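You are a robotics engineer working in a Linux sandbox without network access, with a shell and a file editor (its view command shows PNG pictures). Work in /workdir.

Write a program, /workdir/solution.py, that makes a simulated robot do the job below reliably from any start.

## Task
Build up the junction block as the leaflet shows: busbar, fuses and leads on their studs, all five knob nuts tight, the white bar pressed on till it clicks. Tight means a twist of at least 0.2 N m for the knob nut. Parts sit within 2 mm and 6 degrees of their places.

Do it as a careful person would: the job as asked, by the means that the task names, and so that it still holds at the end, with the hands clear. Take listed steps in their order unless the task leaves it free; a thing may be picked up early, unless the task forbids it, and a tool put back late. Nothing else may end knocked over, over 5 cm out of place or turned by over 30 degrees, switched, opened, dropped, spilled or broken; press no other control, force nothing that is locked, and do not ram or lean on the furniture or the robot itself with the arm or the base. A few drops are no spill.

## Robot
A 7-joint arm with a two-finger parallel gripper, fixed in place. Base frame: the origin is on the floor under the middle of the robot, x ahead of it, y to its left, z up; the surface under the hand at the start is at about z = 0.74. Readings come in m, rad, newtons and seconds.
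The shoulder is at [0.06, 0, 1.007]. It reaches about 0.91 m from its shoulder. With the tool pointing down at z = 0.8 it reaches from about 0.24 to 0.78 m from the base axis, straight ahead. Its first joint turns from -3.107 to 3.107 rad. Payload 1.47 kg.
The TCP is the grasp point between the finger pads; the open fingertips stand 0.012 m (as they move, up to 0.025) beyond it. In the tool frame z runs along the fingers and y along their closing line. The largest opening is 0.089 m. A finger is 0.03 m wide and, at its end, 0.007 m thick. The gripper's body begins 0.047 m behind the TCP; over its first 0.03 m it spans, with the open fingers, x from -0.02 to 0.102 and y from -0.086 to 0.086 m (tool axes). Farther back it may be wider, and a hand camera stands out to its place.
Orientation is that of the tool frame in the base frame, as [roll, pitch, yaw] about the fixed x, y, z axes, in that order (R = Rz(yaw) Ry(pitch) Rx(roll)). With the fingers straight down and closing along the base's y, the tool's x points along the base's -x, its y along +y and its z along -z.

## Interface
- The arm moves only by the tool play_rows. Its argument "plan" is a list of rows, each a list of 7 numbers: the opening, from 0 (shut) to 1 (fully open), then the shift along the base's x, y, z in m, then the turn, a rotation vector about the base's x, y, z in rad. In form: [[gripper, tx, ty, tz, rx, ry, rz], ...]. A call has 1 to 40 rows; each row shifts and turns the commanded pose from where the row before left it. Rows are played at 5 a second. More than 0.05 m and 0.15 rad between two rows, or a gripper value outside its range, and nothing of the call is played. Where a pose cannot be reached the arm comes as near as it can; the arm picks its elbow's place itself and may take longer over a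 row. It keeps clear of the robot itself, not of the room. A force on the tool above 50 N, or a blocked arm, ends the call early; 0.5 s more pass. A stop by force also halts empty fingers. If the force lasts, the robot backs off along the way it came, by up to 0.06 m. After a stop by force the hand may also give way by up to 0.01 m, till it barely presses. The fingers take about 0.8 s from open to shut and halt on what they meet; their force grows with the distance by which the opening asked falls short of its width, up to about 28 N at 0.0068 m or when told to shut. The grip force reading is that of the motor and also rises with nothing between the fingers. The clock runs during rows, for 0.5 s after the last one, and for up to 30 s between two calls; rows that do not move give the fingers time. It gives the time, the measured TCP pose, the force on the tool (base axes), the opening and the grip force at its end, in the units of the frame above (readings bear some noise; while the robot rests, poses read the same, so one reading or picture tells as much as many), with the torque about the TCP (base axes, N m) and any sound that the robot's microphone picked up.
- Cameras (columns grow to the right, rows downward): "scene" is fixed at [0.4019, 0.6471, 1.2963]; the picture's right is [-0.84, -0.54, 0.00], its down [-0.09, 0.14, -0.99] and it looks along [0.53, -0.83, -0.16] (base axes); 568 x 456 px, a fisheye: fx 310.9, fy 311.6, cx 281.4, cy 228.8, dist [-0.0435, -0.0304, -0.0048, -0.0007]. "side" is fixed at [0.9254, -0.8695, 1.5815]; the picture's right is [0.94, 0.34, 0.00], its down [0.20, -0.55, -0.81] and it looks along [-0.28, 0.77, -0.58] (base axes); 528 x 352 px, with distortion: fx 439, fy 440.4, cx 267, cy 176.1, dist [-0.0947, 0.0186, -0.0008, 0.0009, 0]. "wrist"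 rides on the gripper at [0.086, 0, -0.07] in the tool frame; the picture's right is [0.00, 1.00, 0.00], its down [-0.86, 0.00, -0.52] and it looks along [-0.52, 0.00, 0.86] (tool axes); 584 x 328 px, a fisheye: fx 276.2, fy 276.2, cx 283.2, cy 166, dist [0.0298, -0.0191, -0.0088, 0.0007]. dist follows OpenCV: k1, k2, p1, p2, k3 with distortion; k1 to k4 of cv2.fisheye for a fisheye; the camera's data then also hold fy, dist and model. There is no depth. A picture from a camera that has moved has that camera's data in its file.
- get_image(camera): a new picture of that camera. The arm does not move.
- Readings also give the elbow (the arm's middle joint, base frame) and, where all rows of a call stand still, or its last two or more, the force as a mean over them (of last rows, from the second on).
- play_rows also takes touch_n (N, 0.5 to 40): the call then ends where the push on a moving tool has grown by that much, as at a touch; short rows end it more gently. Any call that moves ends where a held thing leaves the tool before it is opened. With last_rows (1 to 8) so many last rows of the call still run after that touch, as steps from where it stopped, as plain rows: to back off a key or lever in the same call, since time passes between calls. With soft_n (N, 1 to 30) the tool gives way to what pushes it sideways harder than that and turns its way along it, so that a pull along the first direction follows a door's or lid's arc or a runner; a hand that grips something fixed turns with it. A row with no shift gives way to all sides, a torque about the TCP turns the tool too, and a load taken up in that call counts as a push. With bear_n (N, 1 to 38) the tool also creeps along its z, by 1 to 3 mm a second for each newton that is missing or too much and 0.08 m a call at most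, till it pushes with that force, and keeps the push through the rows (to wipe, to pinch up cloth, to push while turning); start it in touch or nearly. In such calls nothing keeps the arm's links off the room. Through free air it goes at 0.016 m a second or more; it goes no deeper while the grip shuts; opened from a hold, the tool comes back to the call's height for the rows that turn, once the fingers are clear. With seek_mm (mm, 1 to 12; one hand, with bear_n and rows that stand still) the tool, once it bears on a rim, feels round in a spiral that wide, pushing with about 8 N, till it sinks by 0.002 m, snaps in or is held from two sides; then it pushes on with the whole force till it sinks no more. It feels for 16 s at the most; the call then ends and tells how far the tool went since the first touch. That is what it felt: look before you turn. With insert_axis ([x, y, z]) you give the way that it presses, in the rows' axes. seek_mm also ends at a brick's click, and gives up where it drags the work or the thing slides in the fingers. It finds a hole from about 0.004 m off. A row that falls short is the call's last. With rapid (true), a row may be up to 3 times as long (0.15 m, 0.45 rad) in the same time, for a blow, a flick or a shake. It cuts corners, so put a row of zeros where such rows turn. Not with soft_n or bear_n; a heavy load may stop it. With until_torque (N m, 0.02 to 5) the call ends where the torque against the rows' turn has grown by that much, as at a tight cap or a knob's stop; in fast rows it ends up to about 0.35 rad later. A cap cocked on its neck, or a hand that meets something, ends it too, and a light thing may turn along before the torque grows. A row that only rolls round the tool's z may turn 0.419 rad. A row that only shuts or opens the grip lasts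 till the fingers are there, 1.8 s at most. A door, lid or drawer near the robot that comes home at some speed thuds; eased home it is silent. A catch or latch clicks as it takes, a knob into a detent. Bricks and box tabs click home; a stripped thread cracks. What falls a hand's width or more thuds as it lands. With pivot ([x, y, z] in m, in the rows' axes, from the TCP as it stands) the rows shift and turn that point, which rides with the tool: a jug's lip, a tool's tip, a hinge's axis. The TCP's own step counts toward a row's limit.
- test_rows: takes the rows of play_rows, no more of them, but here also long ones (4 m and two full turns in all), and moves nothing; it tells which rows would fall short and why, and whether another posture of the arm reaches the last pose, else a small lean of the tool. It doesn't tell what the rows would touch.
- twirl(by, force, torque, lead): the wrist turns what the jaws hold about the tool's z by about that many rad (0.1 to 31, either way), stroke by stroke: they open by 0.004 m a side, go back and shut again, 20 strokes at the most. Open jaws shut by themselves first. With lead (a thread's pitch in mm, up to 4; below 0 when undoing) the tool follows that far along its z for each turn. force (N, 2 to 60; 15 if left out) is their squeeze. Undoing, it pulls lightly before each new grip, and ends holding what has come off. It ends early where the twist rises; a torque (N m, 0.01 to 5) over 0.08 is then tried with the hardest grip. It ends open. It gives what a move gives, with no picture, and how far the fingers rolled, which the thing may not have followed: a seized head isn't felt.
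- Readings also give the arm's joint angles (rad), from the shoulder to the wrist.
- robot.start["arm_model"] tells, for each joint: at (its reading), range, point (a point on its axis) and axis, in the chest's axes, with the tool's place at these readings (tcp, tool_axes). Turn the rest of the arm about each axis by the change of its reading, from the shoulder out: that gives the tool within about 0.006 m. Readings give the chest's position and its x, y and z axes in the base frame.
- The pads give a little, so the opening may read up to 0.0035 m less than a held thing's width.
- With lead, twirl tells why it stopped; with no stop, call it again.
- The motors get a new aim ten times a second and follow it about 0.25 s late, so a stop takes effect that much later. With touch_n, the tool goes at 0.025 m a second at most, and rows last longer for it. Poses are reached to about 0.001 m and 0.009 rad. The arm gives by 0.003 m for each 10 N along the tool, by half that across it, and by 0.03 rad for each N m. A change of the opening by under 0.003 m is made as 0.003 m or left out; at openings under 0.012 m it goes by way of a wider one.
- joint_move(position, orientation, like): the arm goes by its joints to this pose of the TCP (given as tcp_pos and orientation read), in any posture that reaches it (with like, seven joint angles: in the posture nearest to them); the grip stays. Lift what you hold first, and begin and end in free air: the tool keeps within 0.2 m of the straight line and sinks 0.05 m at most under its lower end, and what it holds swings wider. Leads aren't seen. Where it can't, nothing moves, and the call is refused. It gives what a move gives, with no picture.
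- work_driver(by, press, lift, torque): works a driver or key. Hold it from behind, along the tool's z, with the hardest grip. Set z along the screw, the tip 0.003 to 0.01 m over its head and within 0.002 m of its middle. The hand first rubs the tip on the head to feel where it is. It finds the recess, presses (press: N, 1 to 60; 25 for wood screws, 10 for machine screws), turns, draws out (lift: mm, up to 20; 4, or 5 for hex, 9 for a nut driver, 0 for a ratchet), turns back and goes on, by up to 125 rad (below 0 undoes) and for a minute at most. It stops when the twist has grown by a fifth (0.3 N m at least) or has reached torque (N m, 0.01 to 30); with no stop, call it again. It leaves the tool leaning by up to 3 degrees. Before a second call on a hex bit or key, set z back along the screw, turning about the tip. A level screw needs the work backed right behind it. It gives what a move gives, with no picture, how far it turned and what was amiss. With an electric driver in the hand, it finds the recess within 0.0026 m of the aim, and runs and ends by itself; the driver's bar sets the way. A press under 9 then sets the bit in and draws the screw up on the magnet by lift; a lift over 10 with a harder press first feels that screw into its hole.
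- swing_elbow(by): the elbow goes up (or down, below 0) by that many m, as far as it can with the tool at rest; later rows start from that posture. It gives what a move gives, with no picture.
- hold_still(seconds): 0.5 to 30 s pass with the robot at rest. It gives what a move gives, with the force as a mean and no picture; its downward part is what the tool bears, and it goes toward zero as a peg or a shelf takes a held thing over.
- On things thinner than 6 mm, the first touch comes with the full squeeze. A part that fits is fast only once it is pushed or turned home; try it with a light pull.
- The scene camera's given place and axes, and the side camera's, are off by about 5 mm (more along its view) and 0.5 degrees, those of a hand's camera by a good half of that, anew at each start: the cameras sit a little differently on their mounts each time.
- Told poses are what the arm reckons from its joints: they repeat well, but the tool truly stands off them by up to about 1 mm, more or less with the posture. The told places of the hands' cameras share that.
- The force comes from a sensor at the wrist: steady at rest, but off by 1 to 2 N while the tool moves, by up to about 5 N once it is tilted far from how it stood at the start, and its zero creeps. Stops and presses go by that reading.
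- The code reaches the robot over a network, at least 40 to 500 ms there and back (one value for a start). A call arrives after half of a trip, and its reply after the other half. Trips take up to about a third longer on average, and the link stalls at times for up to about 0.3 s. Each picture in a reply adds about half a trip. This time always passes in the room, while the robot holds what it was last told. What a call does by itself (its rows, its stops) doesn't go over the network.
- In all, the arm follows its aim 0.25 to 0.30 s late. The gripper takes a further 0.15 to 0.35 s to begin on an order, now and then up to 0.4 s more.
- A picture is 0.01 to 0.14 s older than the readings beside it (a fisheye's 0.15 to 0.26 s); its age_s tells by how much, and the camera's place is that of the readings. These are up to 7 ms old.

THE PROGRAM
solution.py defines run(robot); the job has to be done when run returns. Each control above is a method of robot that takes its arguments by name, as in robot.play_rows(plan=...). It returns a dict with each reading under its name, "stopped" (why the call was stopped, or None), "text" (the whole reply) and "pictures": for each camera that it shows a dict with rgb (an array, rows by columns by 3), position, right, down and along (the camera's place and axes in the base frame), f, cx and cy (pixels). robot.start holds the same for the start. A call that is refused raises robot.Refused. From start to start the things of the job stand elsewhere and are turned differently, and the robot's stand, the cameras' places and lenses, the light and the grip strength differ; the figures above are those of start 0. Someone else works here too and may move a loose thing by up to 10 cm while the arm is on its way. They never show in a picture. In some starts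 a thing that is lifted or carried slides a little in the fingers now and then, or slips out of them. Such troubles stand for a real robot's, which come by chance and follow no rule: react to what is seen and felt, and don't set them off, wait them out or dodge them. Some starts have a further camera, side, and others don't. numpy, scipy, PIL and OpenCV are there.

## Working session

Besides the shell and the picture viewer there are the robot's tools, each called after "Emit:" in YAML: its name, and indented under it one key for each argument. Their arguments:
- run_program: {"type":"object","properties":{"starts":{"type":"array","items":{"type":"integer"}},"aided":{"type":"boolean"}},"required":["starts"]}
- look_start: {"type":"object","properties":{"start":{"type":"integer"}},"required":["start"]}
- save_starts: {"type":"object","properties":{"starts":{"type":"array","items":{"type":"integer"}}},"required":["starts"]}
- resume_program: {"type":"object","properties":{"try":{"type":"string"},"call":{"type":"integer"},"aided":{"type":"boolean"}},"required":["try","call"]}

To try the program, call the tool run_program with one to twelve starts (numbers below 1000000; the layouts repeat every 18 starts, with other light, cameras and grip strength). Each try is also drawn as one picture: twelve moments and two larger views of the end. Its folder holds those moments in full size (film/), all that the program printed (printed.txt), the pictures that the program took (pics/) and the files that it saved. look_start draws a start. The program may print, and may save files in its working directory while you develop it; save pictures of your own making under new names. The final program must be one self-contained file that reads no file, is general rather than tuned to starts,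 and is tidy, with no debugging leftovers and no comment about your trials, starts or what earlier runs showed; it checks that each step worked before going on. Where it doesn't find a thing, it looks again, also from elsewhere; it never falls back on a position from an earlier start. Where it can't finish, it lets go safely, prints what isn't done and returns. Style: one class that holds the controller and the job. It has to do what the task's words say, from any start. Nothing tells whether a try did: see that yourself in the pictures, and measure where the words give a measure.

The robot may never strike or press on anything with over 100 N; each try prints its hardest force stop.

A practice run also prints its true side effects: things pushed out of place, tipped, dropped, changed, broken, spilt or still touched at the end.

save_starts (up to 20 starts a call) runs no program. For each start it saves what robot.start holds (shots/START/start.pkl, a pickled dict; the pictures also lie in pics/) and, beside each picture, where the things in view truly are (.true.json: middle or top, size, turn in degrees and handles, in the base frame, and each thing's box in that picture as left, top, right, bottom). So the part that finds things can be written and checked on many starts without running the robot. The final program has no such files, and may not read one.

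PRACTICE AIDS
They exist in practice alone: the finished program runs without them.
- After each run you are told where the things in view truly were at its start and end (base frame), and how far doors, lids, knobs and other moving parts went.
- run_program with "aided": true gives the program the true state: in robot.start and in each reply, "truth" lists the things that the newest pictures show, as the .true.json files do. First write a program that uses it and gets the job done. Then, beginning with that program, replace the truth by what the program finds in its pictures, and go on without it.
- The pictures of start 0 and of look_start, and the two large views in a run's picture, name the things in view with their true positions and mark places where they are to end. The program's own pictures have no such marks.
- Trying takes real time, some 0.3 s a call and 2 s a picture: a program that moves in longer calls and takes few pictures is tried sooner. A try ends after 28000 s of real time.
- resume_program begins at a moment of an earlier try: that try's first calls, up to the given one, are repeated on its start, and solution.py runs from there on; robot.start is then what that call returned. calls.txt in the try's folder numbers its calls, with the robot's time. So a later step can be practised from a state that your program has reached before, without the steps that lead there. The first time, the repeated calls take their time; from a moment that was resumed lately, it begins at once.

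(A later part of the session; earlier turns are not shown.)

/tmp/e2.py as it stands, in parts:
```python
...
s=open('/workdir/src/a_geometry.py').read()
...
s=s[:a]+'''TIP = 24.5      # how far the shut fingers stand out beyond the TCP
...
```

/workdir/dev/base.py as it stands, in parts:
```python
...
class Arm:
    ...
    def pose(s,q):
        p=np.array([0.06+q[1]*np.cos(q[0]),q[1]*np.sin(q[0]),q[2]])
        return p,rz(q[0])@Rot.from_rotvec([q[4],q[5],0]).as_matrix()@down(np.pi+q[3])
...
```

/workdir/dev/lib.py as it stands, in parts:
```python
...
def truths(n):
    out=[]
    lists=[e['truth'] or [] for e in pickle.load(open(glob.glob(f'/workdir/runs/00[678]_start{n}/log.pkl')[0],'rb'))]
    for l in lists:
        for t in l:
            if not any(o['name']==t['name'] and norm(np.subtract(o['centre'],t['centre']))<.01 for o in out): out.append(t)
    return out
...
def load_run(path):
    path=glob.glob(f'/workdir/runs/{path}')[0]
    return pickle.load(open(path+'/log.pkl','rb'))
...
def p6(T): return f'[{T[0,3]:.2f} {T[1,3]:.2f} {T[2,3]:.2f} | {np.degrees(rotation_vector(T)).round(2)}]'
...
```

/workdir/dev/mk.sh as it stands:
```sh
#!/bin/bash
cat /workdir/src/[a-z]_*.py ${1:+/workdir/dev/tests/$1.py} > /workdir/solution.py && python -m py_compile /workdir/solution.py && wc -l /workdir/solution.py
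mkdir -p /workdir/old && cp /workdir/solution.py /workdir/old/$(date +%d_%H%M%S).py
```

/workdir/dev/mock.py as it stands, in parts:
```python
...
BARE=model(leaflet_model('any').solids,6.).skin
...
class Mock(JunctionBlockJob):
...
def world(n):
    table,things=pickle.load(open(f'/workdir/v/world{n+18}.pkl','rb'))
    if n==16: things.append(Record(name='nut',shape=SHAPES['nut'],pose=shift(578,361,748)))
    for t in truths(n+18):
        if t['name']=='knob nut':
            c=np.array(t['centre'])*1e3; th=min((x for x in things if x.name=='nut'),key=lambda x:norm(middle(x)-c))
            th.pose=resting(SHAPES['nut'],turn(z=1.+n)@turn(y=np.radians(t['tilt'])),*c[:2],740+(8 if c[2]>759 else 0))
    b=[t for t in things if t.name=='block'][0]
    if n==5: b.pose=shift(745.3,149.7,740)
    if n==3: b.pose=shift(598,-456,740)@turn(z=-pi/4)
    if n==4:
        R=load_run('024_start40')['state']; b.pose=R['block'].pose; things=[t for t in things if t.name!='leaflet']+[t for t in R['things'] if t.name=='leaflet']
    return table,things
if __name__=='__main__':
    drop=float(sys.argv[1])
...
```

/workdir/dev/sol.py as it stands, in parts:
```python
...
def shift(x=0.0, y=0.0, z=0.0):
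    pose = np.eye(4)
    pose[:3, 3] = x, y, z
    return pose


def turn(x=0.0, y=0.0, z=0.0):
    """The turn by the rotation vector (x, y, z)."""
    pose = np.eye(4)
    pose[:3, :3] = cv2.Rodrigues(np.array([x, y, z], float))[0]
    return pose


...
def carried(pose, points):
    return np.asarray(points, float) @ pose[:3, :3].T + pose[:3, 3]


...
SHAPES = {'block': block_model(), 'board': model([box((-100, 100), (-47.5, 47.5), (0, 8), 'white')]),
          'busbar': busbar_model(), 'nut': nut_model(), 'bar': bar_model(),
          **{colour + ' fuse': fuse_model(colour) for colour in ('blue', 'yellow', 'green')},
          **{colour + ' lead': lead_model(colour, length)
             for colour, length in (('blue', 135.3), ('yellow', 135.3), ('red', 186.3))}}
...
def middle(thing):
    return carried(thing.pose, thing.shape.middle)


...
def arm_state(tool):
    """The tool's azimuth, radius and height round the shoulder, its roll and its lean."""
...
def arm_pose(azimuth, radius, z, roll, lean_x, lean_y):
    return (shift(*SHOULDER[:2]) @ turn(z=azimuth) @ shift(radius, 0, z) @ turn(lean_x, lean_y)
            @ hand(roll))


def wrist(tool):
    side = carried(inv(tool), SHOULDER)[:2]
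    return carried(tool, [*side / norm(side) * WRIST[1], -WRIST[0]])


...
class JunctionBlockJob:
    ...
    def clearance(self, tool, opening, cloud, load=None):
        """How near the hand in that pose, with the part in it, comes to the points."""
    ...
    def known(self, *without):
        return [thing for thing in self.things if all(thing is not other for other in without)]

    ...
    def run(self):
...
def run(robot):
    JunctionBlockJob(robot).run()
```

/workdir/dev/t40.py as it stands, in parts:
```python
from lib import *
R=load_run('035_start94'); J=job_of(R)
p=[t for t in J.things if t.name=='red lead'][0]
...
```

```bash
cd /workdir/dev; cat t32.py; echo ------; cat t33.py; cat tests/common.txt tests/onblock.txt
```

```text
from lib import *
R=load_run('033_start55'); J=job_of(R)
V=[run_view(R,i) for i in (79,82,85,88)]; W=[run_view(R,i) for i in (91,94,97)]
nuts=[t for t in J.things if t.name=='nut']
J.things=[t for t in J.things if all(t is not n for n in nuts[1:4])]
true=np.array([[518,-275,784],[474,-240,776],[508,-192,775]])-[1,-1,2.4]
for c in true:
    print('true',c)
    for vs in (V[:2],V[2:],V):
        p=J.add('nut',SHAPES['nut'],shift(c[0]+5,c[1]-4,J.table_z)); t=time.time()
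        print(J.identify(p,vs),round(time.time()-t,1)); J.things.pop()
ims=[]
for vs in (V,W):
  for z in (10,35):
    area=grid((*carried(J.block.pose,(-60,0,0))[:2],J.table_z+z),160,2); g=mosaic(vs,area,J.scenery())[0]
    im=np.dstack([g['black'].clip(0),g['brass'].clip(0),g['brass'].clip(0)])*255
    ims.append(cv2.resize(im.astype(np.uint8),None,fx=2.7,fy=2.7,interpolation=0))
tile(ims)
------
from lib import *
R=load_run('033_start55'); J=job_of(R); J.aim=arm_pose(0,440,1070,0,0,0)
J.things=[t for t in J.things if t.name!='nut']
rng=np.random.default_rng(0)
for nn in (0,3):
  for k in range(nn): J.add('nut',SHAPES['nut'],J.block.pose@STEPS[6+k][1]).done=True
  cloud=J.cloud(); tree=cKDTree(cloud)
  for lean in (0,pi,1.23):
    res={}
    n=0
    for it in range(3000):
        if n>=24: break
        x,y=rng.uniform(-128,20),rng.uniform(-80,80); z=30 if x>-73 else 20.6
        pose=J.block.pose@resting(SHAPES['nut'],turn(z=rng.uniform(0,7))@turn(y=lean),x,y,z)
        sk=carried(pose,SHAPES['nut'].skin); sk=sk[sk[:,2]>J.table_z+z+4]
        if tree.query(sk)[0].min()<2.2: continue
        n+=1
        p=J.add('nut',SHAPES['nut'],pose)
        ok=any(J.grasps(p)); J.things.pop()
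        res.setdefault('deck' if z==30 else 'trough',[]).append(ok)
    print(nn,lean,{k:f'{sum(v)}/{len(v)}' for k,v in res.items()},flush=True)


def restore(J, run):
    S = pickle.load(open(f'/workdir/runs/{run}/log.pkl', 'rb'))['state']
    J.table, J.mount, J.balance, J.table_z = S['table'], S['mount'], S['balance'], S['table_z']
    for t in S['things']:
        a = J.add(t.name, leaflet_model('any') if t.name == 'leaflet' else SHAPES.get(t.name, t.shape), t.pose); a.done = t.done
        if t.name == 'block': J.block = a
    J.opening = J.width


def upset(J, part, hold, lean):
    """Practice only: lays a part on its side."""
    way = Record(hold=hold, heading=bearing(part.pose[:, 0]), pitch=0, aside=0, along=0, skew=0)
    keep = globals()['ways_to_grip']
    globals()['ways_to_grip'] = lambda p: [[way, Record(**{**vars(way), 'heading': way.heading + pi})]]
    try: J.pick(part)
    finally: globals()['ways_to_grip'] = keep
    cloud = J.cloud()
    for x, y, heading in J.free_patches(part, 0):
        for s in (1, -1):
            pose = resting(part.shape, hand(heading) @ part.grip @ turn(x=s * lean), x, y, J.table_z)
            tool = pose @ inv(part.grip)
            if in_reach(tool) and arm_state(tool)[5] > -0.6 and J.clearance(tool, J.width + 10, cloud, part) > 18 and J.travel(shift(z=55) @ tool, tool):
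                say('upset', J.lower(tool, 6, 3)); J.release(); return


def script(J):
    S = pickle.load(open('/workdir/runs/032_start55/log.pkl', 'rb'))
    restore(J, '032_start55')
    starts = [(468, -445), (349, -268), (195, -270), (615, -331), (301, -190)]
    nuts = [t for t in J.things if t.name == 'nut']
    for t, (x, y) in zip(nuts, starts): t.pose, t.done = shift(x, y, J.table_z), False
    bar = next(t for t in J.things if t.name == 'bar')
    bar.pose, bar.done = resting(bar.shape, turn(z=np.radians(161)), 717, -195, J.table_z), False
    J.to_do = STEPS[6:]
    for part, (x, y, z, pitch) in zip(nuts, [(-100, 27, 24, 0), (-35, -27, 34, 0), (-100, -27, 50, 0.9), (-25, 27, 60, 0.9)]):
        try:
            J.locate(part); J.pick(part)
            for heading in (0, pi, pi / 2, -pi / 2):
                tool = J.block.pose @ resting(part.shape, hand(heading, pitch) @ part.grip, x, y, z) @ inv(part.grip)
                if in_reach(tool) and J.clearance(tool, 34, J.cloud()) > 1 and J.travel(shift(z=55) @ tool, tool):
                    say('lower', J.lower(tool, 0, 3)); J.release(); break
            else:
                say('no way'); J.put_down()
        except RuntimeError as e:
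            say('ERR', e); J.let_go()
    say('VIEWS', len(LOG))
    J.look_at(carried(J.block.pose, (-60, 0, 40)), 4, 210, J.block)
    say('WIDE', len(LOG))
    J.look_at(carried(J.block.pose, (-60, 0, 40)), 3, 320, J.block)
    say('END', len(LOG))
```

```bash
cd /workdir; dev/mk.sh; cd dev; export OMP_NUM_THREADS=1; (timeout 550 python mock.py 0 0 1 2 3 4 5 6 7 8 > ../v/m1.txt 2>&1 &  timeout 550 python mock.py 0 9 10 11 12 13 14 15 16 17 > ../v/m2.txt 2>&1; wait); cat ../v/m1.txt ../v/m2.txt | cut -c1-260
```

```text
1601 /workdir/solution.py
0 OK picks 17 {'rest': (2.1, 'yellow fuse', 'lower', 'lower'), 'leaflet': (22.5, 'red lead', 'glide', 'travel')} {} 80s
1 OK picks 14 {'rest': (1.5, 'busbar', 'lower', 'lower'), 'leaflet': (16.9, 'nut', 'lower', 'lower')} {} 34s
2 OK picks 15 {'rest': (1.5, 'busbar', 'lower', 'lower'), 'leaflet': (16.6, 'blue lead', 'lower', 'lower')} {} 46s
3 OK picks 16 {'rest': (0.5, 'busbar', 'lower', 'lower'), 'leaflet': (34.9, 'nut', 'lower', 'lower')} {} 49s
4 OK picks 17 {'leaflet': (0.0, 'busbar', 'glide', 'travel'), 'rest': (0.0, 'busbar', 'lower', 'lower')} {} 54s
Traceback (most recent call last):
  File "/workdir/dev/mock.py", line 107, in <module>
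    J.run()
    ~~~~~^^
  File "/workdir/dev/sol.py", line 1498, in run
    self.install(*self.to_do[0])
    ~~~~~~~~~~~~^^^^^^^^^^^^^^^^
  File "/workdir/dev/sol.py", line 1446, in install
    part = self.next_part(name)
  File "/workdir/dev/sol.py", line 1434, in next_part
    self.find_parts(self.look_around())
    ~~~~~~~~~~~~~~~^^^^^^^^^^^^^^^^^^^^
  File "/workdir/dev/sol.py", line 962, in find_parts
    gain = mosaic(views, area, self.scenery())[0]
           ~~~~~~^^^^^^^^^^^^^^^^^^^^^^^^^^^^^
  File "/workdir/dev/sol.py", line 341, in mosaic
    gain, odds, sharpness = evidence(view, area, known)
                            ~~~~~~~~^^^^^^^^^^^^^^^^^^^
  File "/workdir/dev/sol.py", line 327, in evidence
    points, eye = np.dstack([x, y, np.full_like(x, area.z)]), view.camera[:3, 3]
                                                              ^^^^^^^^^^^
AttributeError: 'NoneType' object has no attribute 'camera'
9 OK picks 13 {'rest': (1.5, 'busbar', 'lower', 'lower'), 'leaflet': (25.9, 'nut', 'glide', 'travel')} {} 41s
10 OK picks 14 {'rest': (1.5, 'busbar', 'lower', 'lower'), 'leaflet': (34.3, 'bar', 'lower', 'lower')} {} 29s
11 OK picks 14 {'rest': (1.5, 'busbar', 'lower', 'lower'), 'leaflet': (22.9, 'nut', 'lower', 'lower')} {} 34s
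12 OK picks 12 {'rest': (0.0, 'busbar', 'lower', 'lower'), 'leaflet': (17.5, 'nut', 'lower', 'lower')} {} 35s
13 OK picks 16 {'rest': (0.0, 'busbar', 'lower', 'lower'), 'leaflet': (14.0, 'nut', 'lower', 'lower')} {} 39s
14 OK picks 15 {'rest': (0.0, 'busbar', 'lower', 'lower'), 'leaflet': (19.3, 'nut', 'lower', 'lower')} {} 40s
15 OK picks 15 {'rest': (1.5, 'busbar', 'lower', 'lower'), 'leaflet': (27.8, 'nut', 'lower', 'lower')} {} 102s
16 OK picks 15 {'rest': (1.5, 'busbar', 'lower', 'lower'), 'leaflet': (23.7, 'nut', 'lower', 'lower')} {} 40s
17 OK picks 14 {'rest': (0.0, 'busbar', 'lower', 'lower'), 'leaflet': (30.5, 'nut', 'lower', 'lower')} {} 25s
```

```bash
cd /workdir/dev; cat > t41.py <<'EOF'
from mock import *
t,th=world(5); print(sorted(x.name for x in th))
class M(Mock):
    def play(s,poses,still=0,**o):
        cloud={t.name+str(i):carried(t.pose,BARE if t.name=='leaflet' else t.shape.skin) for i,t in enumerate(s.known(s.held,s.target)) if t.name!='board'}
        for k,p in enumerate(poses):
            for n,c in cloud.items():
                g=s.clearance(p,max(s.opening,s.width),c)
                if g<.3: print(sys._getframe(1).f_code.co_name,sys._getframe(2).f_code.co_name,sys._getframe(3).f_code.co_name,k,len(poses),n,g,arm_state(p),s.opening,s.width,s.target and s.target.name,s.held and s.held.name, s.clearance(p,s.opening,c))
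        return Mock.play(s,poses,still,**o)
for n in (4,12):
    J=M(*world(n),np.random.default_rng(n),0); J.take_stock=lambda:None; J.to_do=J.to_do[:1]; J.run()
EOF
OMP_NUM_THREADS=1 timeout 300 python t41.py 2>&1 | cut -c1-220 | head -40
```

```text
['bar', 'block', 'blue fuse', 'blue lead', 'board', 'busbar', 'clutter', 'clutter', 'clutter', 'green fuse', 'leaflet', 'nut', 'nut', 'nut', 'nut', 'red lead', 'yellow fuse', 'yellow lead']
lower lower thread_on 5 7 block0 0.0 [ -0.62 661.25 803.7    1.41  -0.     0.  ] 0 20 busbar busbar 0.0
lower lower thread_on 6 7 block0 0.0 [ -0.62 661.25 801.7    1.41  -0.     0.  ] 0 20 busbar busbar 0.0
The junction block is built up.
lower lower thread_on 5 7 block0 0.0 [ -0.69 601.75 804.     1.48  -0.    -0.  ] 0 20 busbar busbar 0.0
lower lower thread_on 6 7 block0 0.0 [ -0.69 601.75 802.     1.48  -0.    -0.  ] 0 20 busbar busbar 0.0
The junction block is built up.
```

```bash
cd /workdir/dev; sed -i 's/for n in (4,12):/for n in (4,):/; s/; J.to_do=J.to_do\[:1\]//; s/if g<.3: print/if g<8 and "leaf" in n: print/' t41.py; OMP_NUM_THREADS=1 timeout 300 python t41.py 2>&1 | cut -c1-220 | tail -n +2 | head -30
```

```text
glide travel pick 20 22 leaflet17 7.726944712443084 [ -0.4  773.26 805.24   0.91   0.41  -0.31] 40.0 88.8 bar None 23.65925774407922
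glide travel pick 21 22 leaflet17 3.9415840486181826 [ -0.41 774.13 805.03   0.99   0.46  -0.3 ] 40.0 88.8 bar None 22.683892806984
glide travel look_at 6 17 leaflet17 5.245908561582826 [ -0.68 712.66 824.3    0.06   0.1   -0.56] 88.8 88.8 bar None 5.245908561582826
glide travel look_at 7 17 leaflet17 1.9596157119684265 [ -0.69 712.15 824.82   0.14   0.16  -0.56] 88.8 88.8 bar None 1.9596157119684265
glide travel look_at 8 17 leaflet17 0.0 [ -0.69 711.63 825.33   0.22   0.22  -0.56] 88.8 88.8 bar None 0.0
glide travel look_at 9 17 leaflet17 0.0 [ -0.7  711.12 825.85   0.3    0.28  -0.57] 88.8 88.8 bar None 0.0
glide travel look_at 10 17 leaflet17 0.0 [ -0.7  710.61 826.36   0.39   0.34  -0.57] 88.8 88.8 bar None 0.0
glide travel look_at 11 17 leaflet17 0.0 [ -0.71 710.1  826.88   0.47   0.4   -0.57] 88.8 88.8 bar None 0.0
glide travel look_at 12 17 leaflet17 0.0 [ -0.72 709.58 827.4    0.55   0.45  -0.57] 88.8 88.8 bar None 0.0
glide travel look_at 13 17 leaflet17 0.0 [ -0.72 709.07 827.91   0.63   0.51  -0.57] 88.8 88.8 bar None 0.0
glide travel look_at 14 17 leaflet17 0.0 [ -0.73 708.56 828.43   0.71   0.57  -0.58] 88.8 88.8 bar None 0.0
glide travel look_at 15 17 leaflet17 0.9075897512823872 [ -0.73 708.05 828.94   0.79   0.63  -0.58] 88.8 88.8 bar None 0.9075897512823872
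glide travel look_at 16 17 leaflet17 3.948815781057628 [ -0.74 707.54 829.46   0.87   0.69  -0.58] 88.8 88.8 bar None 3.948815781057628
glide travel look_at 0 32 leaflet17 6.825566128518128 [ -0.74 707.54 854.46   0.87   0.69  -0.58] 88.8 88.8 bar None 6.825566128518128
glide travel look_at 2 32 leaflet17 4.750269448000048 [ -0.73 708.35 879.46   0.79   0.63  -0.57] 88.8 88.8 bar None 4.750269448000048
glide travel look_at 3 32 leaflet17 1.78051159074721 [ -0.73 709.16 879.46   0.71   0.58  -0.56] 88.8 88.8 bar None 1.78051159074721
glide travel look_at 4 32 leaflet17 0.0 [ -0.72 709.97 879.46   0.64   0.52  -0.55] 88.8 88.8 bar None 0.0
glide travel look_at 5 32 leaflet17 0.0 [ -0.72 710.78 879.46   0.56   0.47  -0.53] 88.8 88.8 bar None 0.0
glide travel look_at 6 32 leaflet17 0.0 [ -0.71 711.59 879.46   0.48   0.41  -0.52] 88.8 88.8 bar None 0.0
glide travel look_at 7 32 leaflet17 0.0 [ -0.71 712.4  879.46   0.41   0.35  -0.51] 88.8 88.8 bar None 0.0
glide travel look_at 8 32 leaflet17 0.0 [ -0.7  713.21 879.46   0.33   0.3   -0.5 ] 88.8 88.8 bar None 0.0
glide travel look_at 9 32 leaflet17 0.0 [ -0.69 714.02 879.46   0.25   0.24  -0.49] 88.8 88.8 bar None 0.0
glide travel look_at 10 32 leaflet17 0.0 [ -0.69 714.84 879.46   0.18   0.19  -0.48] 88.8 88.8 bar None 0.0
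glide travel look_at 11 32 leaflet17 0.0 [ -0.68 715.65 879.46   0.1    0.13  -0.46] 88.8 88.8 bar None 0.0
glide travel look_at 12 32 leaflet17 1.7362260097681212 [ -0.68 716.46 879.46   0.02   0.08  -0.45] 88.8 88.8 bar None 1.7362260097681212
glide travel look_at 13 32 leaflet17 6.296245090146404 [ -0.67 717.27 879.46  -0.05   0.02  -0.44] 88.8 88.8 bar None 6.296245090146404
glide travel look_at 18 32 leaflet17 4.519561642446424 [ -0.64 721.32 879.46  -0.44  -0.25  -0.38] 88.8 88.8 bar None 4.519561642446424
glide travel look_at 19 32 leaflet17 0.8032197522448864 [ -0.64 722.14 879.46  -0.52  -0.31  -0.37] 88.8 88.8 bar None 0.8032197522448864
glide travel look_at 20 32 leaflet17 0.0 [ -0.63 722.95 879.46  -0.59  -0.37  -0.36] 88.8 88.8 bar None 0.0
glide travel look_at 21 32 leaflet17 0.0 [ -0.63 723.76 879.46  -0.67  -0.42  -0.35] 88.8 88.8 bar None 0.0
```

```bash
cd /workdir/dev; cat > t42.py <<'EOF'
from mock import *
J=Mock(*world(4),np.random.default_rng(4),0)
leaf=[t for t in J.things if t.name=='leaflet']; print([p6(l.pose) for l in leaf]); leaf=leaf[0]
T=arm_pose(-0.7,711.12,825.85,0.3,0.28,-0.57)
print('tcp in leaf',carried(inv(leaf.pose),T[:3,3]), 'wrist',carried(inv(leaf.pose),wrist(T)))
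c=carried(leaf.pose,BARE); g=np.array([J.clearance(T,88.8,p[None]) for p in c[::3]]); k=g.argsort()[:4]; print(BARE[::3][k],g[k],carried(inv(T),c[::3][k]))
print(J.clearance(T,88.8,J.cloud()), J.clearance(T,88.8,carried(leaf.pose,leaf.shape.skin)))
EOF
OMP_NUM_THREADS=1 timeout 300 python t42.py 2>&1 | cut -c1-220 | head -30
```

```text
['[794.49 -638.17 739.70 | [ -0.     0.   129.15]]']
tcp in leaf [259.96  34.15  86.15] wrist [443.73 114.12 249.3 ]
[[171.11  93.   175.82]
 [170.47  87.   180.91]
 [171.11  75.   175.82]
 [167.3   93.   206.39]] [0.   0.16 2.59 3.18] [[ 96.59  86.41 -51.01]
 [102.16  81.06 -52.67]
 [102.94  70.83 -44.59]
 [117.29  85.45 -73.82]]
10.208697781715873 10.208697781715873
```

```bash
cd /workdir/dev; python - <<'EOF'
s=open('mock.py').read()
s=s.replace("""things=[t for t in things if t.name!='leaflet']+[t for t in R['things'] if t.name=='leaflet']""","""things=[t for t in things if t.name!='leaflet']+[Record(name=t.name,shape=t.shape,pose=t.pose@turn(z=pi)) for t in R['things'] if t.name=='leaflet']""")
s=s.replace("""    for t in truths(n+18):
        if t['name']=='knob nut':""","""    if n==5:
        for t in truths(n+18):
            c=np.array(t['centre'])*1e3
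            if t['name']=='knob nut' and min(norm(middle(x)-c) for x in things if x.name=='nut')>25: things.append(Record(name='nut',shape=SHAPES['nut'],pose=shift(*c[:2],740)))
    for t in truths(n+18):
        if t['name']=='knob nut':""")
open('mock.py','w').write(s)
EOF
export OMP_NUM_THREADS=1; (timeout 550 python mock.py 0 4 5 > ../v/m1.txt 2>&1 &  timeout 550 python mock.py 0 6 7 8 > ../v/m2.txt 2>&1; wait); cat ../v/m1.txt ../v/m2.txt | cut -c1-260
```

```text
4 OK picks 17 {'rest': (1.5, 'busbar', 'lower', 'lower')} {} 59s
5 OK picks 19 {'rest': (0.0, 'busbar', 'lower', 'lower'), 'leaflet': (27.9, 'busbar', 'glide', 'travel')} {} 92s
6 OK picks 12 {'rest': (0.0, 'busbar', 'lower', 'lower'), 'leaflet': (8.1, 'bar', 'glide', 'travel')} {} 66s
7 OK picks 16 {'rest': (0.0, 'busbar', 'lower', 'lower'), 'leaflet': (29.6, 'blue fuse', 'glide', 'travel')} {} 42s
8 OK picks 19 {'rest': (1.5, 'busbar', 'lower', 'lower'), 'leaflet': (14.9, 'nut', 'lower', 'lower')} {} 162s
```

```bash
cd /workdir/dev; python - <<'EOF'
s=open('mock.py').read()
s=s.replace("R=load_run('024_start40')","R=load_run('035_start94')").replace("pose=t.pose@turn(z=pi)) for t in R","pose=t.pose) for t in R")
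open('mock.py','w').write(s)
EOF
export OMP_NUM_THREADS=1; timeout 550 python mock.py 0 4 | cut -c1-260
```

```text
4 OK picks 18 {'rest': (1.5, 'busbar', 'lower', 'lower'), 'leaflet': (20.5, 'nut', 'lower', 'lower')} {} 52s
```

Emit:
run_program:
  starts: [100,101,102,103,104,105,106,107,108,109,110,111]
  aided: true

```text
start 100: the program ran to its end; ended at 1177 s after 594 calls; force stops 0; side effects: none; picture: runs/036_start100/film.png
truly, at the start (base frame, m): copper busbar middle [0.423, -0.516, 0.759], turned -130.0 degrees; yellow strip fuse middle [0.152, -0.486, 0.747], turned 129.0 degrees; blue strip fuse middle [0.353, -0.232, 0.747], turned 49.0 degrees; red battery lead middle [0.537, -0.046, 0.746], turned -24.0 degrees; yellow battery lead middle [0.841, 0.058, 0.746], turned 44.0 degrees; blue battery lead middle [0.756, -0.052, 0.746], turned 48.0 degrees; knob nut middle [0.401, -0.347, 0.754], turned -157.0 degrees; knob nut middle [0.213, -0.411, 0.754], turned 58.0 degrees; knob nut middle [0.171, -0.553, 0.754], turned 43.0 degrees; knob nut middle [0.405, -0.472, 0.762], turned 154.0 degrees; knob nut middle [0.338, -0.361, 0.754], turned -107.0 degrees; white clamp bar middle [0.885, -0.158, 0.747], turned -106.0 degrees; green strip fuse middle [0.262, -0.375, 0.747], turned -135.0 degrees; nut board middle [0.402, -0.499, 0.749], turned -130.0 degrees
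truly, at the end (base frame, m): copper busbar middle [0.598, -0.315, 0.781], turned 45.0 degrees; yellow strip fuse middle [0.618, -0.258, 0.787], turned 45.0 degrees; blue strip fuse middle [0.54, -0.336, 0.787], turned 45.0 degrees; red battery lead middle [0.536, -0.252, 0.789], turned -135.0 degrees; yellow battery lead middle [0.557, -0.196, 0.791], turned -135.0 degrees; blue battery lead middle [0.479, -0.273, 0.791], turned -135.0 degrees; knob nut middle [0.637, -0.276, 0.798], turned -58.0 degrees; knob nut middle [0.601, -0.24, 0.801], turned 140.0 degrees; knob nut middle [0.523, -0.318, 0.801], turned 140.0 degrees; knob nut middle [0.598, -0.315, 0.8], turned -137.0 degrees; knob nut middle [0.559, -0.354, 0.798], turned -35.0 degrees; white clamp bar middle [0.502, -0.219, 0.806], turned 45.0 degrees; green strip fuse middle [0.262, -0.375, 0.747], turned -135.0 degrees; nut board middle [0.402, -0.499, 0.749], turned -130.0 degrees; leaflet middle [0.79, -0.492, 0.873], turned -134.0 degrees
The junction block is built up.

start 101: the program ran to its end; ended at 1544 s after 842 calls; force stops 4, the hardest at 50 N; side effects: none; picture: runs/036_start101/film.png
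truly, at the start (base frame, m): copper busbar middle [0.384, -0.44, 0.759], turned -133.0 degrees; yellow strip fuse middle [0.208, -0.398, 0.747], turned 26.0 degrees; blue strip fuse middle [0.364, -0.189, 0.747], turned -16.0 degrees; red battery lead middle [0.608, -0.013, 0.746], turned -135.0 degrees; yellow battery lead middle [0.739, 0.022, 0.746], turned 46.0 degrees; blue battery lead middle [0.903, -0.113, 0.746], turned -87.0 degrees; knob nut middle [0.64, -0.373, 0.754], turned 160.0 degrees; knob nut middle [0.501, -0.411, 0.754], turned -108.0 degrees; knob nut middle [0.395, -0.521, 0.754], turned -84.0 degrees; knob nut middle [0.217, -0.527, 0.754], turned -6.0 degrees; knob nut middle [0.444, -0.136, 0.754], turned -57.0 degrees; white clamp bar middle [0.91, 0.083, 0.747], turned 126.0 degrees
truly, at the end (base frame, m): copper busbar middle [0.633, -0.279, 0.781], turned 45.0 degrees; yellow strip fuse middle [0.654, -0.222, 0.787], turned 45.0 degrees; blue strip fuse middle [0.576, -0.3, 0.787], turned 45.0 degrees; red battery lead middle [0.57, -0.216, 0.789], turned -135.0 degrees; yellow battery lead middle [0.591, -0.16, 0.791], turned -135.0 degrees; blue battery lead middle [0.514, -0.238, 0.791], turned -135.0 degrees; knob nut middle [0.672, -0.241, 0.798], turned 103.0 degrees; knob nut middle [0.633, -0.279, 0.8], turned -32.0 degrees; knob nut middle [0.636, -0.205, 0.807], turned -17.0 degrees; knob nut middle [0.681, -0.04, 0.753], turned 158.0 degrees; knob nut middle [0.594, -0.318, 0.798], turned 89.0 degrees; white clamp bar middle [0.91, 0.083, 0.747], turned 126.0 degrees; leaflet middle [0.72, -0.501, 0.873], turned -133.0 degrees; nut board middle [0.365, -0.422, 0.749], turned -133.0 degrees; green strip fuse middle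 [0.297, -0.339, 0.747], turned -135.0 degrees
yellow lead: a move ended early (stopped in row 5: the held thing left the tool; the commanded pose is now the measured one)
nut: the arm does not follow
nut: a move ended early (stopped in row 4: the force on the tool passed its limit at 50 N (the readings are from after the stop); the commanded pose is now the measured one)
nut: a move ended early (stopped in row 3: the held thing left the tool; the commanded pose is now the measured one)
nut: the arm does not follow
nut: a move ended early (stopped in row 4: the arm was blocked; the commanded pose is now the measured one)
nut: a move ended early (stopped in row 6: the held thing left the tool; the commanded pose is now the measured one)
nut: a move ended early (stopped in row 4: the force on the tool passed its limit at 50 N (the readings are from after the stop); the commanded pose is now the measured one)
nut: a move ended early (stopped in row 4: the force on the tool passed its limit at 50 N (the readings are from after the stop); the commanded pose is now the measured one)
nut: a move ended early (stopped in row 5: the held thing left the tool; the commanded pose is now the measured one)
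nut: the arm does not follow
nut: a move ended early (stopped in row 4: the arm was blocked; the commanded pose is now the measured one)
nut: the arm does not follow
nut: a move ended early (stopped in row 4: the force on the tool passed its limit at 50 N (the readings are from after the stop); the commanded pose is now the measured one)
nut: a move ended early (stopped in row 3: the held thing left the tool; the commanded pose is now the measured one)
Stopped: nut: a move ended early (stopped in row 3: the held thing left the tool; the commanded pose is now the measured one). Not done: nut, nut, bar

start 102: the program ran to its end; ended at 1086 s after 548 calls; force stops 0; side effects: none; picture: runs/036_start102/film.png
truly, at the start (base frame, m): copper busbar middle [0.294, -0.52, 0.759], turned -134.0 degrees; yellow strip fuse middle [0.08, -0.636, 0.747], turned -96.0 degrees; blue strip fuse middle [0.265, -0.262, 0.747], turned -149.0 degrees; red battery lead middle [0.718, -0.102, 0.746], turned -103.0 degrees; yellow battery lead middle [0.402, -0.185, 0.746], turned -91.0 degrees; blue battery lead middle [0.632, -0.368, 0.746], turned -22.0 degrees; knob nut middle [0.262, -0.363, 0.754], turned -163.0 degrees; knob nut middle [0.471, -0.538, 0.754], turned -144.0 degrees; knob nut middle [0.325, -0.618, 0.754], turned -48.0 degrees; knob nut middle [0.429, -0.508, 0.754], turned 97.0 degrees; knob nut middle [0.211, -0.674, 0.754], turned -14.0 degrees; white clamp bar middle [0.698, -0.227, 0.747], turned -38.0 degrees; green strip fuse middle [0.191, -0.445, 0.747], turned -135.0 degrees; nut board middle [0.275, -0.502, 0.749], turned -134.0 degrees
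truly, at the end (base frame, m): copper busbar middle [0.527, -0.385, 0.781], turned 45.0 degrees; yellow strip fuse middle [0.548, -0.329, 0.787], turned 45.0 degrees; blue strip fuse middle [0.47, -0.407, 0.787], turned -135.0 degrees; red battery lead middle [0.465, -0.323, 0.789], turned -135.0 degrees; yellow battery lead middle [0.486, -0.266, 0.791], turned -135.0 degrees; blue battery lead middle [0.408, -0.343, 0.791], turned -135.0 degrees; knob nut middle [0.488, -0.424, 0.798], turned -81.0 degrees; knob nut middle [0.527, -0.386, 0.8], turned -83.0 degrees; knob nut middle [0.53, -0.311, 0.801], turned 50.0 degrees; knob nut middle [0.566, -0.347, 0.798], turned -63.0 degrees; knob nut middle [0.452, -0.389, 0.801], turned 60.0 degrees; white clamp bar middle [0.431, -0.29, 0.806], turned 45.0 degrees; nut board middle [0.275, -0.502, 0.749], turned -134.0 degrees; green strip fuse middle [0.191, -0.445, 0.747], turned -135.0 degrees; leaflet middle [0.737, -0.521, 0.873], turned -143.0 degrees
blue fuse: it is no longer where it was
The junction block is built up.

start 103: the program ran to its end; ended at 1339 s after 628 calls; force stops 0; side effects: none; picture: runs/036_start103/film.png
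truly, at the start (base frame, m): copper busbar middle [0.438, -0.409, 0.759], turned -135.0 degrees; yellow strip fuse middle [0.561, -0.329, 0.747], turned 48.0 degrees; blue strip fuse middle [0.374, -0.26, 0.747], turned -69.0 degrees; red battery lead middle [0.888, -0.032, 0.746], turned -117.0 degrees; yellow battery lead middle [0.721, -0.044, 0.746], turned 153.0 degrees; blue battery lead middle [0.692, 0.106, 0.746], turned 68.0 degrees; knob nut middle [0.645, -0.373, 0.754], turned 53.0 degrees; knob nut middle [0.336, -0.543, 0.754], turned 125.0 degrees; knob nut middle [0.498, -0.469, 0.754], turned 104.0 degrees; knob nut middle [0.364, -0.313, 0.756], turned -83.0 degrees; knob nut middle [0.423, -0.17, 0.754], turned 70.0 degrees; white clamp bar middle [0.56, -0.001, 0.747], turned 86.0 degrees; green strip fuse middle [0.332, -0.304, 0.747], turned -136.0 degrees; nut board middle [0.419, -0.391, 0.749], turned -135.0 degrees
truly, at the end (base frame, m): copper busbar middle [0.669, -0.244, 0.781], turned -135.0 degrees; yellow strip fuse middle [0.69, -0.188, 0.787], turned 45.0 degrees; blue strip fuse middle [0.612, -0.265, 0.787], turned 45.0 degrees; red battery lead middle [0.607, -0.182, 0.789], turned -135.0 degrees; yellow battery lead middle [0.627, -0.124, 0.791], turned -135.0 degrees; blue battery lead middle [0.548, -0.203, 0.791], turned -135.0 degrees; knob nut middle [0.707, -0.205, 0.798], turned -55.0 degrees; knob nut middle [0.672, -0.169, 0.801], turned -112.0 degrees; knob nut middle [0.63, -0.283, 0.798], turned -159.0 degrees; knob nut middle [0.594, -0.247, 0.801], turned 161.0 degrees; knob nut middle [0.669, -0.244, 0.8], turned 141.0 degrees; white clamp bar middle [0.573, -0.148, 0.806], turned 45.0 degrees; green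 strip fuse middle [0.332, -0.304, 0.747], turned -136.0 degrees; nut board middle [0.419, -0.391, 0.749], turned -135.0 degrees; leaflet middle [0.846, -0.365, 0.873], turned -135.0 degrees
busbar: it is no longer where it was
The junction block is built up.

start 104: the program ran to its end; ended at 1788 s after 880 calls; force stops 0; side effects: none; picture: runs/036_start104/film.png
truly, at the start (base frame, m): copper busbar middle [0.511, -0.028, 0.759], turned -95.0 degrees; yellow strip fuse middle [0.601, 0.08, 0.747], turned -151.0 degrees; blue strip fuse middle [0.411, -0.201, 0.747], turned -149.0 degrees; red battery lead middle [0.456, 0.48, 0.746], turned -89.0 degrees; yellow battery lead middle [0.393, 0.391, 0.746], turned -93.0 degrees; blue battery lead middle [0.601, 0.546, 0.746], turned -73.0 degrees; knob nut middle [0.703, 0.006, 0.754], turned 44.0 degrees; knob nut middle [0.643, 0.312, 0.754], turned 70.0 degrees; knob nut middle [0.626, 0.188, 0.754], turned 62.0 degrees; knob nut middle [0.361, -0.116, 0.754], turned -154.0 degrees; knob nut middle [0.497, 0.072, 0.762], turned 151.0 degrees; white clamp bar middle [0.369, 0.653, 0.747], turned 10.0 degrees
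truly, at the end (base frame, m): 
yellow lead: it is no longer where it was
bar: a move ended early (stopped in row 5: the held thing left the tool; the commanded pose is now the measured one)
bar: it did not click, so it is taken to lie upside down
Stopped: bar: it could not be brought onto its place. Not done: bar

start 105: the program ran to its end; ended at 1166 s after 575 calls; force stops 0; side effects: none; picture: runs/036_start105/film.png
truly, at the start (base frame, m): copper busbar middle [0.385, -0.523, 0.759], turned -137.0 degrees; yellow strip fuse middle [0.188, -0.543, 0.747], turned -93.0 degrees; blue strip fuse middle [0.325, -0.385, 0.747], turned 75.0 degrees; red battery lead middle [0.441, -0.158, 0.746], turned -57.0 degrees; yellow battery lead middle [0.693, -0.21, 0.746], turned 152.0 degrees; blue battery lead middle [0.719, 0.037, 0.746], turned -74.0 degrees; knob nut middle [0.623, -0.506, 0.754], turned 24.0 degrees; knob nut middle [0.298, -0.514, 0.762], turned 22.0 degrees; knob nut middle [0.505, -0.54, 0.754], turned -93.0 degrees; knob nut middle [0.53, -0.463, 0.762], turned 116.0 degrees; knob nut middle [0.385, -0.333, 0.754], turned -92.0 degrees; white clamp bar middle [0.806, -0.274, 0.747], turned -9.0 degrees
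truly, at the end (base frame, m): copper busbar middle [0.598, -0.385, 0.781], turned -135.0 degrees; yellow strip fuse middle [0.619, -0.328, 0.787], turned -134.0 degrees; blue strip fuse middle [0.541, -0.407, 0.787], turned -135.0 degrees; red battery lead middle [0.535, -0.322, 0.789], turned -135.0 degrees; yellow battery lead middle [0.556, -0.266, 0.791], turned -135.0 degrees; blue battery lead middle [0.478, -0.343, 0.791], turned -135.0 degrees; knob nut middle [0.601, -0.311, 0.801], turned 107.0 degrees; knob nut middle [0.523, -0.389, 0.801], turned 118.0 degrees; knob nut middle [0.637, -0.347, 0.798], turned 6.0 degrees; knob nut middle [0.559, -0.424, 0.798], turned 153.0 degrees; knob nut middle [0.598, -0.386, 0.8], turned -43.0 degrees; white clamp bar middle [0.502, -0.29, 0.806], turned -135.0 degrees; nut board middle [0.367, -0.504, 0.749], turned -137.0 degrees; green strip fuse middle [0.262, -0.445, 0.747], turned -135.0 degrees; leaflet middle [0.71, -0.619, 0.873], turned -133.0 degrees
The junction block is built up.

start 106: the program ran to its end; ended at 1699 s after 1181 calls; force stops 0; side effects: none; picture: runs/036_start106/film.png
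truly, at the start (base frame, m): copper busbar middle [0.655, 0.175, 0.759], turned -52.0 degrees; yellow strip fuse middle [0.393, 0.177, 0.747], turned 128.0 degrees; blue strip fuse middle [0.333, 0.261, 0.747], turned -179.0 degrees; red battery lead middle [0.19, 0.509, 0.746], turned 141.0 degrees; yellow battery lead middle [0.309, 0.662, 0.746], turned 5.0 degrees; blue battery lead middle [0.152, 0.68, 0.746], turned 150.0 degrees; knob nut middle [0.685, 0.261, 0.754], turned 91.0 degrees; knob nut middle [0.574, 0.027, 0.754], turned 155.0 degrees; knob nut middle [0.578, 0.361, 0.762], turned 121.0 degrees; knob nut middle [0.554, 0.475, 0.754], turned 163.0 degrees; knob nut middle [0.633, 0.404, 0.754], turned 129.0 degrees; white clamp bar middle [0.229, 0.406, 0.747], turned -105.0 degrees; green strip fuse middle [0.552, 0.085, 0.747], turned -45.0 degrees; nut board middle [0.634, 0.159, 0.749], turned -52.0 degrees
truly, at the end (base frame, m): copper busbar middle [0.492, 0.421, 0.781], turned 135.0 degrees; yellow strip fuse middle [0.435, 0.442, 0.787], turned 135.0 degrees; blue strip fuse middle [0.512, 0.364, 0.787], turned 135.0 degrees; red battery lead middle [0.429, 0.358, 0.789], turned -45.0 degrees; yellow battery lead middle [0.372, 0.38, 0.791], turned -45.0 degrees; blue battery lead middle [0.45, 0.302, 0.791], turned -45.0 degrees; knob nut middle [0.53, 0.382, 0.798], turned -168.0 degrees; knob nut middle [0.417, 0.424, 0.801], turned -120.0 degrees; knob nut middle [0.578, 0.361, 0.762], turned 121.0 degrees; knob nut middle [0.453, 0.46, 0.798], turned 36.0 degrees; knob nut middle [0.492, 0.421, 0.8], turned 159.0 degrees; white clamp bar middle [0.229, 0.406, 0.747], turned -105.0 degrees
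nut: it was not found
nut: it was not found
nut: it was not found
nut: it was not found
nut: it was not found
nut: it was not found
nut: it was not found
nut: it was not found
nut: it was not found
nut: it was not found
nut: it was not found
nut: it was not found
nut: it was not found
nut: it was not found
nut: it was not found
nut: it was not found
Stopped: nut: it was not found. Not done: nut, bar

start 107: the program ran to its end; ended at 1290 s after 584 calls; force stops 0; side effects: none; picture: runs/036_start107/film.png
truly, at the start (base frame, m): copper busbar middle [0.394, -0.402, 0.759], turned -136.0 degrees; yellow strip fuse middle [0.381, -0.087, 0.747], turned -32.0 degrees; blue strip fuse middle [0.294, -0.248, 0.747], turned -164.0 degrees; red battery lead middle [0.846, 0.165, 0.746], turned 40.0 degrees; yellow battery lead middle [0.657, -0.02, 0.746], turned 160.0 degrees; blue battery lead middle [0.473, -0.029, 0.746], turned -102.0 degrees; knob nut middle [0.272, -0.484, 0.754], turned -170.0 degrees; knob nut middle [0.213, -0.436, 0.754], turned -21.0 degrees; knob nut middle [0.371, -0.267, 0.754], turned 33.0 degrees; knob nut middle [0.608, -0.338, 0.754], turned 77.0 degrees; knob nut middle [0.532, -0.37, 0.754], turned -12.0 degrees; white clamp bar middle [0.827, -0.077, 0.747], turned 5.0 degrees; green strip fuse middle [0.262, -0.304, 0.747], turned -135.0 degrees; nut board middle [0.376, -0.383, 0.749], turned -136.0 degrees
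truly, at the end (base frame, m): copper busbar middle [0.598, -0.244, 0.781], turned 45.0 degrees; yellow strip fuse middle [0.619, -0.187, 0.787], turned 46.0 degrees; blue strip fuse middle [0.541, -0.265, 0.787], turned -135.0 degrees; red battery lead middle [0.536, -0.182, 0.789], turned -135.0 degrees; yellow battery lead middle [0.556, -0.124, 0.791], turned -136.0 degrees; blue battery lead middle [0.479, -0.202, 0.791], turned -135.0 degrees; knob nut middle [0.601, -0.169, 0.801], turned -56.0 degrees; knob nut middle [0.523, -0.247, 0.801], turned 20.0 degrees; knob nut middle [0.559, -0.283, 0.798], turned 131.0 degrees; knob nut middle [0.637, -0.205, 0.798], turned 164.0 degrees; knob nut middle [0.598, -0.244, 0.8], turned 40.0 degrees; white clamp bar middle [0.502, -0.148, 0.806], turned 45.0 degrees; nut board middle [0.376, -0.383, 0.749], turned -136.0 degrees; green strip fuse middle [0.262, -0.304, 0.747], turned -135.0 degrees; leaflet middle [0.808, -0.39, 0.873], turned -131.0 degrees
The junction block is built up.

start 108: the program ran to its end; ended at 1386 s after 690 calls; force stops 0; side effects: none; picture: runs/036_start108/film.png
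truly, at the start (base frame, m): copper busbar middle [0.788, 0.08, 0.759], turned -38.0 degrees; yellow strip fuse middle [0.711, -0.123, 0.747], turned -3.0 degrees; blue strip fuse middle [0.608, -0.059, 0.747], turned -90.0 degrees; red battery lead middle [0.604, 0.411, 0.746], turned -133.0 degrees; yellow battery lead middle [0.508, 0.087, 0.746], turned 47.0 degrees; blue battery lead middle [0.371, 0.291, 0.746], turned 33.0 degrees; knob nut middle [0.539, 0.136, 0.754], turned 129.0 degrees; knob nut middle [0.808, -0.169, 0.754], turned 135.0 degrees; knob nut middle [0.802, 0.203, 0.754], turned 24.0 degrees; knob nut middle [0.643, 0.011, 0.754], turned -21.0 degrees; knob nut middle [0.669, 0.129, 0.754], turned 2.0 degrees; white clamp bar middle [0.464, 0.458, 0.747], turned -61.0 degrees; green strip fuse middle [0.693, -0.056, 0.747], turned -45.0 degrees
truly, at the end (base frame, m): copper busbar middle [0.634, 0.28, 0.781], turned -45.0 degrees; yellow strip fuse middle [0.577, 0.301, 0.787], turned -45.0 degrees; blue strip fuse middle [0.654, 0.223, 0.787], turned -45.0 degrees; red battery lead middle [0.571, 0.217, 0.789], turned -45.0 degrees; yellow battery lead middle [0.514, 0.238, 0.791], turned -45.0 degrees; blue battery lead middle [0.592, 0.161, 0.791], turned -45.0 degrees; knob nut middle [0.594, 0.319, 0.798], turned 180.0 degrees; knob nut middle [0.636, 0.205, 0.801], turned 56.0 degrees; knob nut middle [0.672, 0.241, 0.798], turned 95.0 degrees; knob nut middle [0.633, 0.28, 0.8], turned 65.0 degrees; knob nut middle [0.558, 0.283, 0.801], turned 83.0 degrees; white clamp bar middle [0.537, 0.184, 0.806], turned 135.0 degrees; nut board middle [0.771, 0.059, 0.749], turned -38.0 degrees; green strip fuse middle [0.693, -0.056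, 0.747], turned -45.0 degrees; leaflet middle [0.796, 0.451, 0.873], turned -50.0 degrees
The junction block is built up.

start 109: the program ran to its end; ended at 1162 s after 569 calls; force stops 0; side effects: none; picture: runs/036_start109/film.png
truly, at the start (base frame, m): copper busbar middle [0.345, -0.449, 0.759], turned -133.0 degrees; yellow strip fuse middle [0.378, -0.115, 0.747], turned 156.0 degrees; blue strip fuse middle [0.144, -0.429, 0.747], turned -85.0 degrees; red battery lead middle [0.839, -0.022, 0.746], turned -102.0 degrees; yellow battery lead middle [0.579, -0.04, 0.746], turned -152.0 degrees; blue battery lead middle [0.65, 0.091, 0.746], turned 69.0 degrees; knob nut middle [0.468, -0.445, 0.754], turned -177.0 degrees; knob nut middle [0.349, -0.268, 0.754], turned -134.0 degrees; knob nut middle [0.195, -0.27, 0.754], turned 169.0 degrees; knob nut middle [0.615, -0.331, 0.754], turned 172.0 degrees; knob nut middle [0.301, -0.19, 0.754], turned -67.0 degrees; white clamp bar middle [0.717, -0.195, 0.747], turned 71.0 degrees
truly, at the end (base frame, m): copper busbar middle [0.562, -0.28, 0.781], turned 45.0 degrees; yellow strip fuse middle [0.583, -0.223, 0.787], turned -136.0 degrees; blue strip fuse middle [0.505, -0.3, 0.787], turned 45.0 degrees; red battery lead middle [0.5, -0.217, 0.789], turned -135.0 degrees; yellow battery lead middle [0.521, -0.16, 0.791], turned -135.0 degrees; blue battery lead middle [0.443, -0.237, 0.791], turned -135.0 degrees; knob nut middle [0.562, -0.279, 0.8], turned -95.0 degrees; knob nut middle [0.524, -0.318, 0.798], turned -82.0 degrees; knob nut middle [0.488, -0.282, 0.801], turned -27.0 degrees; knob nut middle [0.601, -0.241, 0.798], turned -102.0 degrees; knob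 nut middle [0.565, -0.205, 0.801], turned 28.0 degrees; white clamp bar middle [0.467, -0.184, 0.806], turned 45.0 degrees; nut board middle [0.326, -0.431, 0.749], turned -133.0 degrees; green strip fuse middle [0.226, -0.339, 0.747], turned -135.0 degrees; leaflet middle [0.752, -0.438, 0.873], turned -143.0 degrees
The junction block is built up.

start 110: the program ran to its end; ended at 1502 s after 685 calls; force stops 0; side effects: none; picture: runs/036_start110/film.png
truly, at the start (base frame, m): copper busbar middle [0.405, -0.523, 0.759], turned -141.0 degrees; yellow strip fuse middle [0.192, -0.591, 0.747], turned -2.0 degrees; blue strip fuse middle [0.49, -0.06, 0.747], turned -33.0 degrees; red battery lead middle [0.841, 0.111, 0.746], turned -16.0 degrees; yellow battery lead middle [0.705, -0.037, 0.746], turned -178.0 degrees; blue battery lead middle [0.647, -0.319, 0.746], turned -48.0 degrees; knob nut middle [0.48, -0.376, 0.754], turned 12.0 degrees; knob nut middle [0.298, -0.289, 0.754], turned 38.0 degrees; knob nut middle [0.198, -0.377, 0.754], turned 106.0 degrees; knob nut middle [0.324, -0.138, 0.754], turned 140.0 degrees; knob nut middle [0.428, -0.413, 0.762], turned -85.0 degrees; white clamp bar middle [0.861, -0.165, 0.747], turned 164.0 degrees
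truly, at the end (base frame, m): copper busbar middle [0.563, -0.279, 0.781], turned 45.0 degrees; yellow strip fuse middle [0.583, -0.223, 0.787], turned 45.0 degrees; blue strip fuse middle [0.506, -0.301, 0.787], turned 45.0 degrees; red battery lead middle [0.5, -0.218, 0.789], turned -135.0 degrees; yellow battery lead middle [0.521, -0.161, 0.791], turned -135.0 degrees; blue battery lead middle [0.443, -0.237, 0.791], turned -135.0 degrees; knob nut middle [0.601, -0.241, 0.798], turned -31.0 degrees; knob nut middle [0.524, -0.318, 0.798], turned 123.0 degrees; knob nut middle [0.488, -0.282, 0.801], turned -152.0 degrees; knob nut middle [0.565, -0.205, 0.801], turned -37.0 degrees; knob nut middle [0.562, -0.279, 0.8], turned -40.0 degrees; white clamp bar middle [0.467, -0.184, 0.806], turned 45.0 degrees; green strip fuse middle [0.226, -0.339, 0.747], turned -135.0 degrees; nut board middle [0.389, -0.502, 0.749], turned -141.0 degrees; leaflet middle [0.734, -0.445, 0.873], turned -131.0 degrees
yellow fuse: a move ended early (stopped in row 5: the held thing left the tool; the commanded pose is now the measured one)
yellow fuse: a move ended early (stopped in row 9: the held thing left the tool; the commanded pose is now the measured one)
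nut: a move ended early (stopped in row 13: the held thing left the tool; the commanded pose is now the measured one)
The junction block is built up.

start 111: the program ran to its end; ended at 1205 s after 627 calls; force stops 0; side effects: none; picture: runs/036_start111/film.png
truly, at the start (base frame, m): copper busbar middle [0.345, -0.664, 0.759], turned -162.0 degrees; yellow strip fuse middle [0.322, -0.462, 0.747], turned 144.0 degrees; blue strip fuse middle [0.377, -0.402, 0.747], turned -166.0 degrees; red battery lead middle [0.566, -0.173, 0.746], turned -89.0 degrees; yellow battery lead middle [0.704, -0.25, 0.746], turned -47.0 degrees; blue battery lead middle [0.716, -0.074, 0.746], turned -55.0 degrees; knob nut middle [0.428, -0.261, 0.754], turned -175.0 degrees; knob nut middle [0.4, -0.343, 0.754], turned -133.0 degrees; knob nut middle [0.13, -0.577, 0.754], turned 25.0 degrees; knob nut middle [0.408, -0.482, 0.754], turned 106.0 degrees; knob nut middle [0.658, -0.5, 0.754], turned 56.0 degrees; white clamp bar middle [0.778, -0.351, 0.747], turned -127.0 degrees; green strip fuse middle [0.262, -0.516, 0.747], turned -135.0 degrees
truly, at the end (base frame, m): copper busbar middle [0.599, -0.456, 0.781], turned -135.0 degrees; yellow strip fuse middle [0.619, -0.399, 0.787], turned 45.0 degrees; blue strip fuse middle [0.542, -0.477, 0.787], turned -135.0 degrees; red battery lead middle [0.535, -0.394, 0.789], turned -135.0 degrees; yellow battery lead middle [0.556, -0.336, 0.791], turned -135.0 degrees; blue battery lead middle [0.478, -0.414, 0.791], turned -135.0 degrees; knob nut middle [0.559, -0.495, 0.798], turned -89.0 degrees; knob nut middle [0.598, -0.456, 0.8], turned -34.0 degrees; knob nut middle [0.523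, -0.459, 0.801], turned 142.0 degrees; knob nut middle [0.637, -0.417, 0.798], turned -167.0 degrees; knob nut middle [0.601, -0.381, 0.801], turned 172.0 degrees; white clamp bar middle [0.502, -0.361, 0.806], turned 45.0 degrees; green strip fuse middle [0.262, -0.516, 0.747], turned -135.0 degrees; nut board middle [0.337, -0.639, 0.749], turned -162.0 degrees; leaflet middle [0.812, -0.562, 0.873], turned -129.0 degrees
busbar: it is no longer where it was
The junction block is built up.
```

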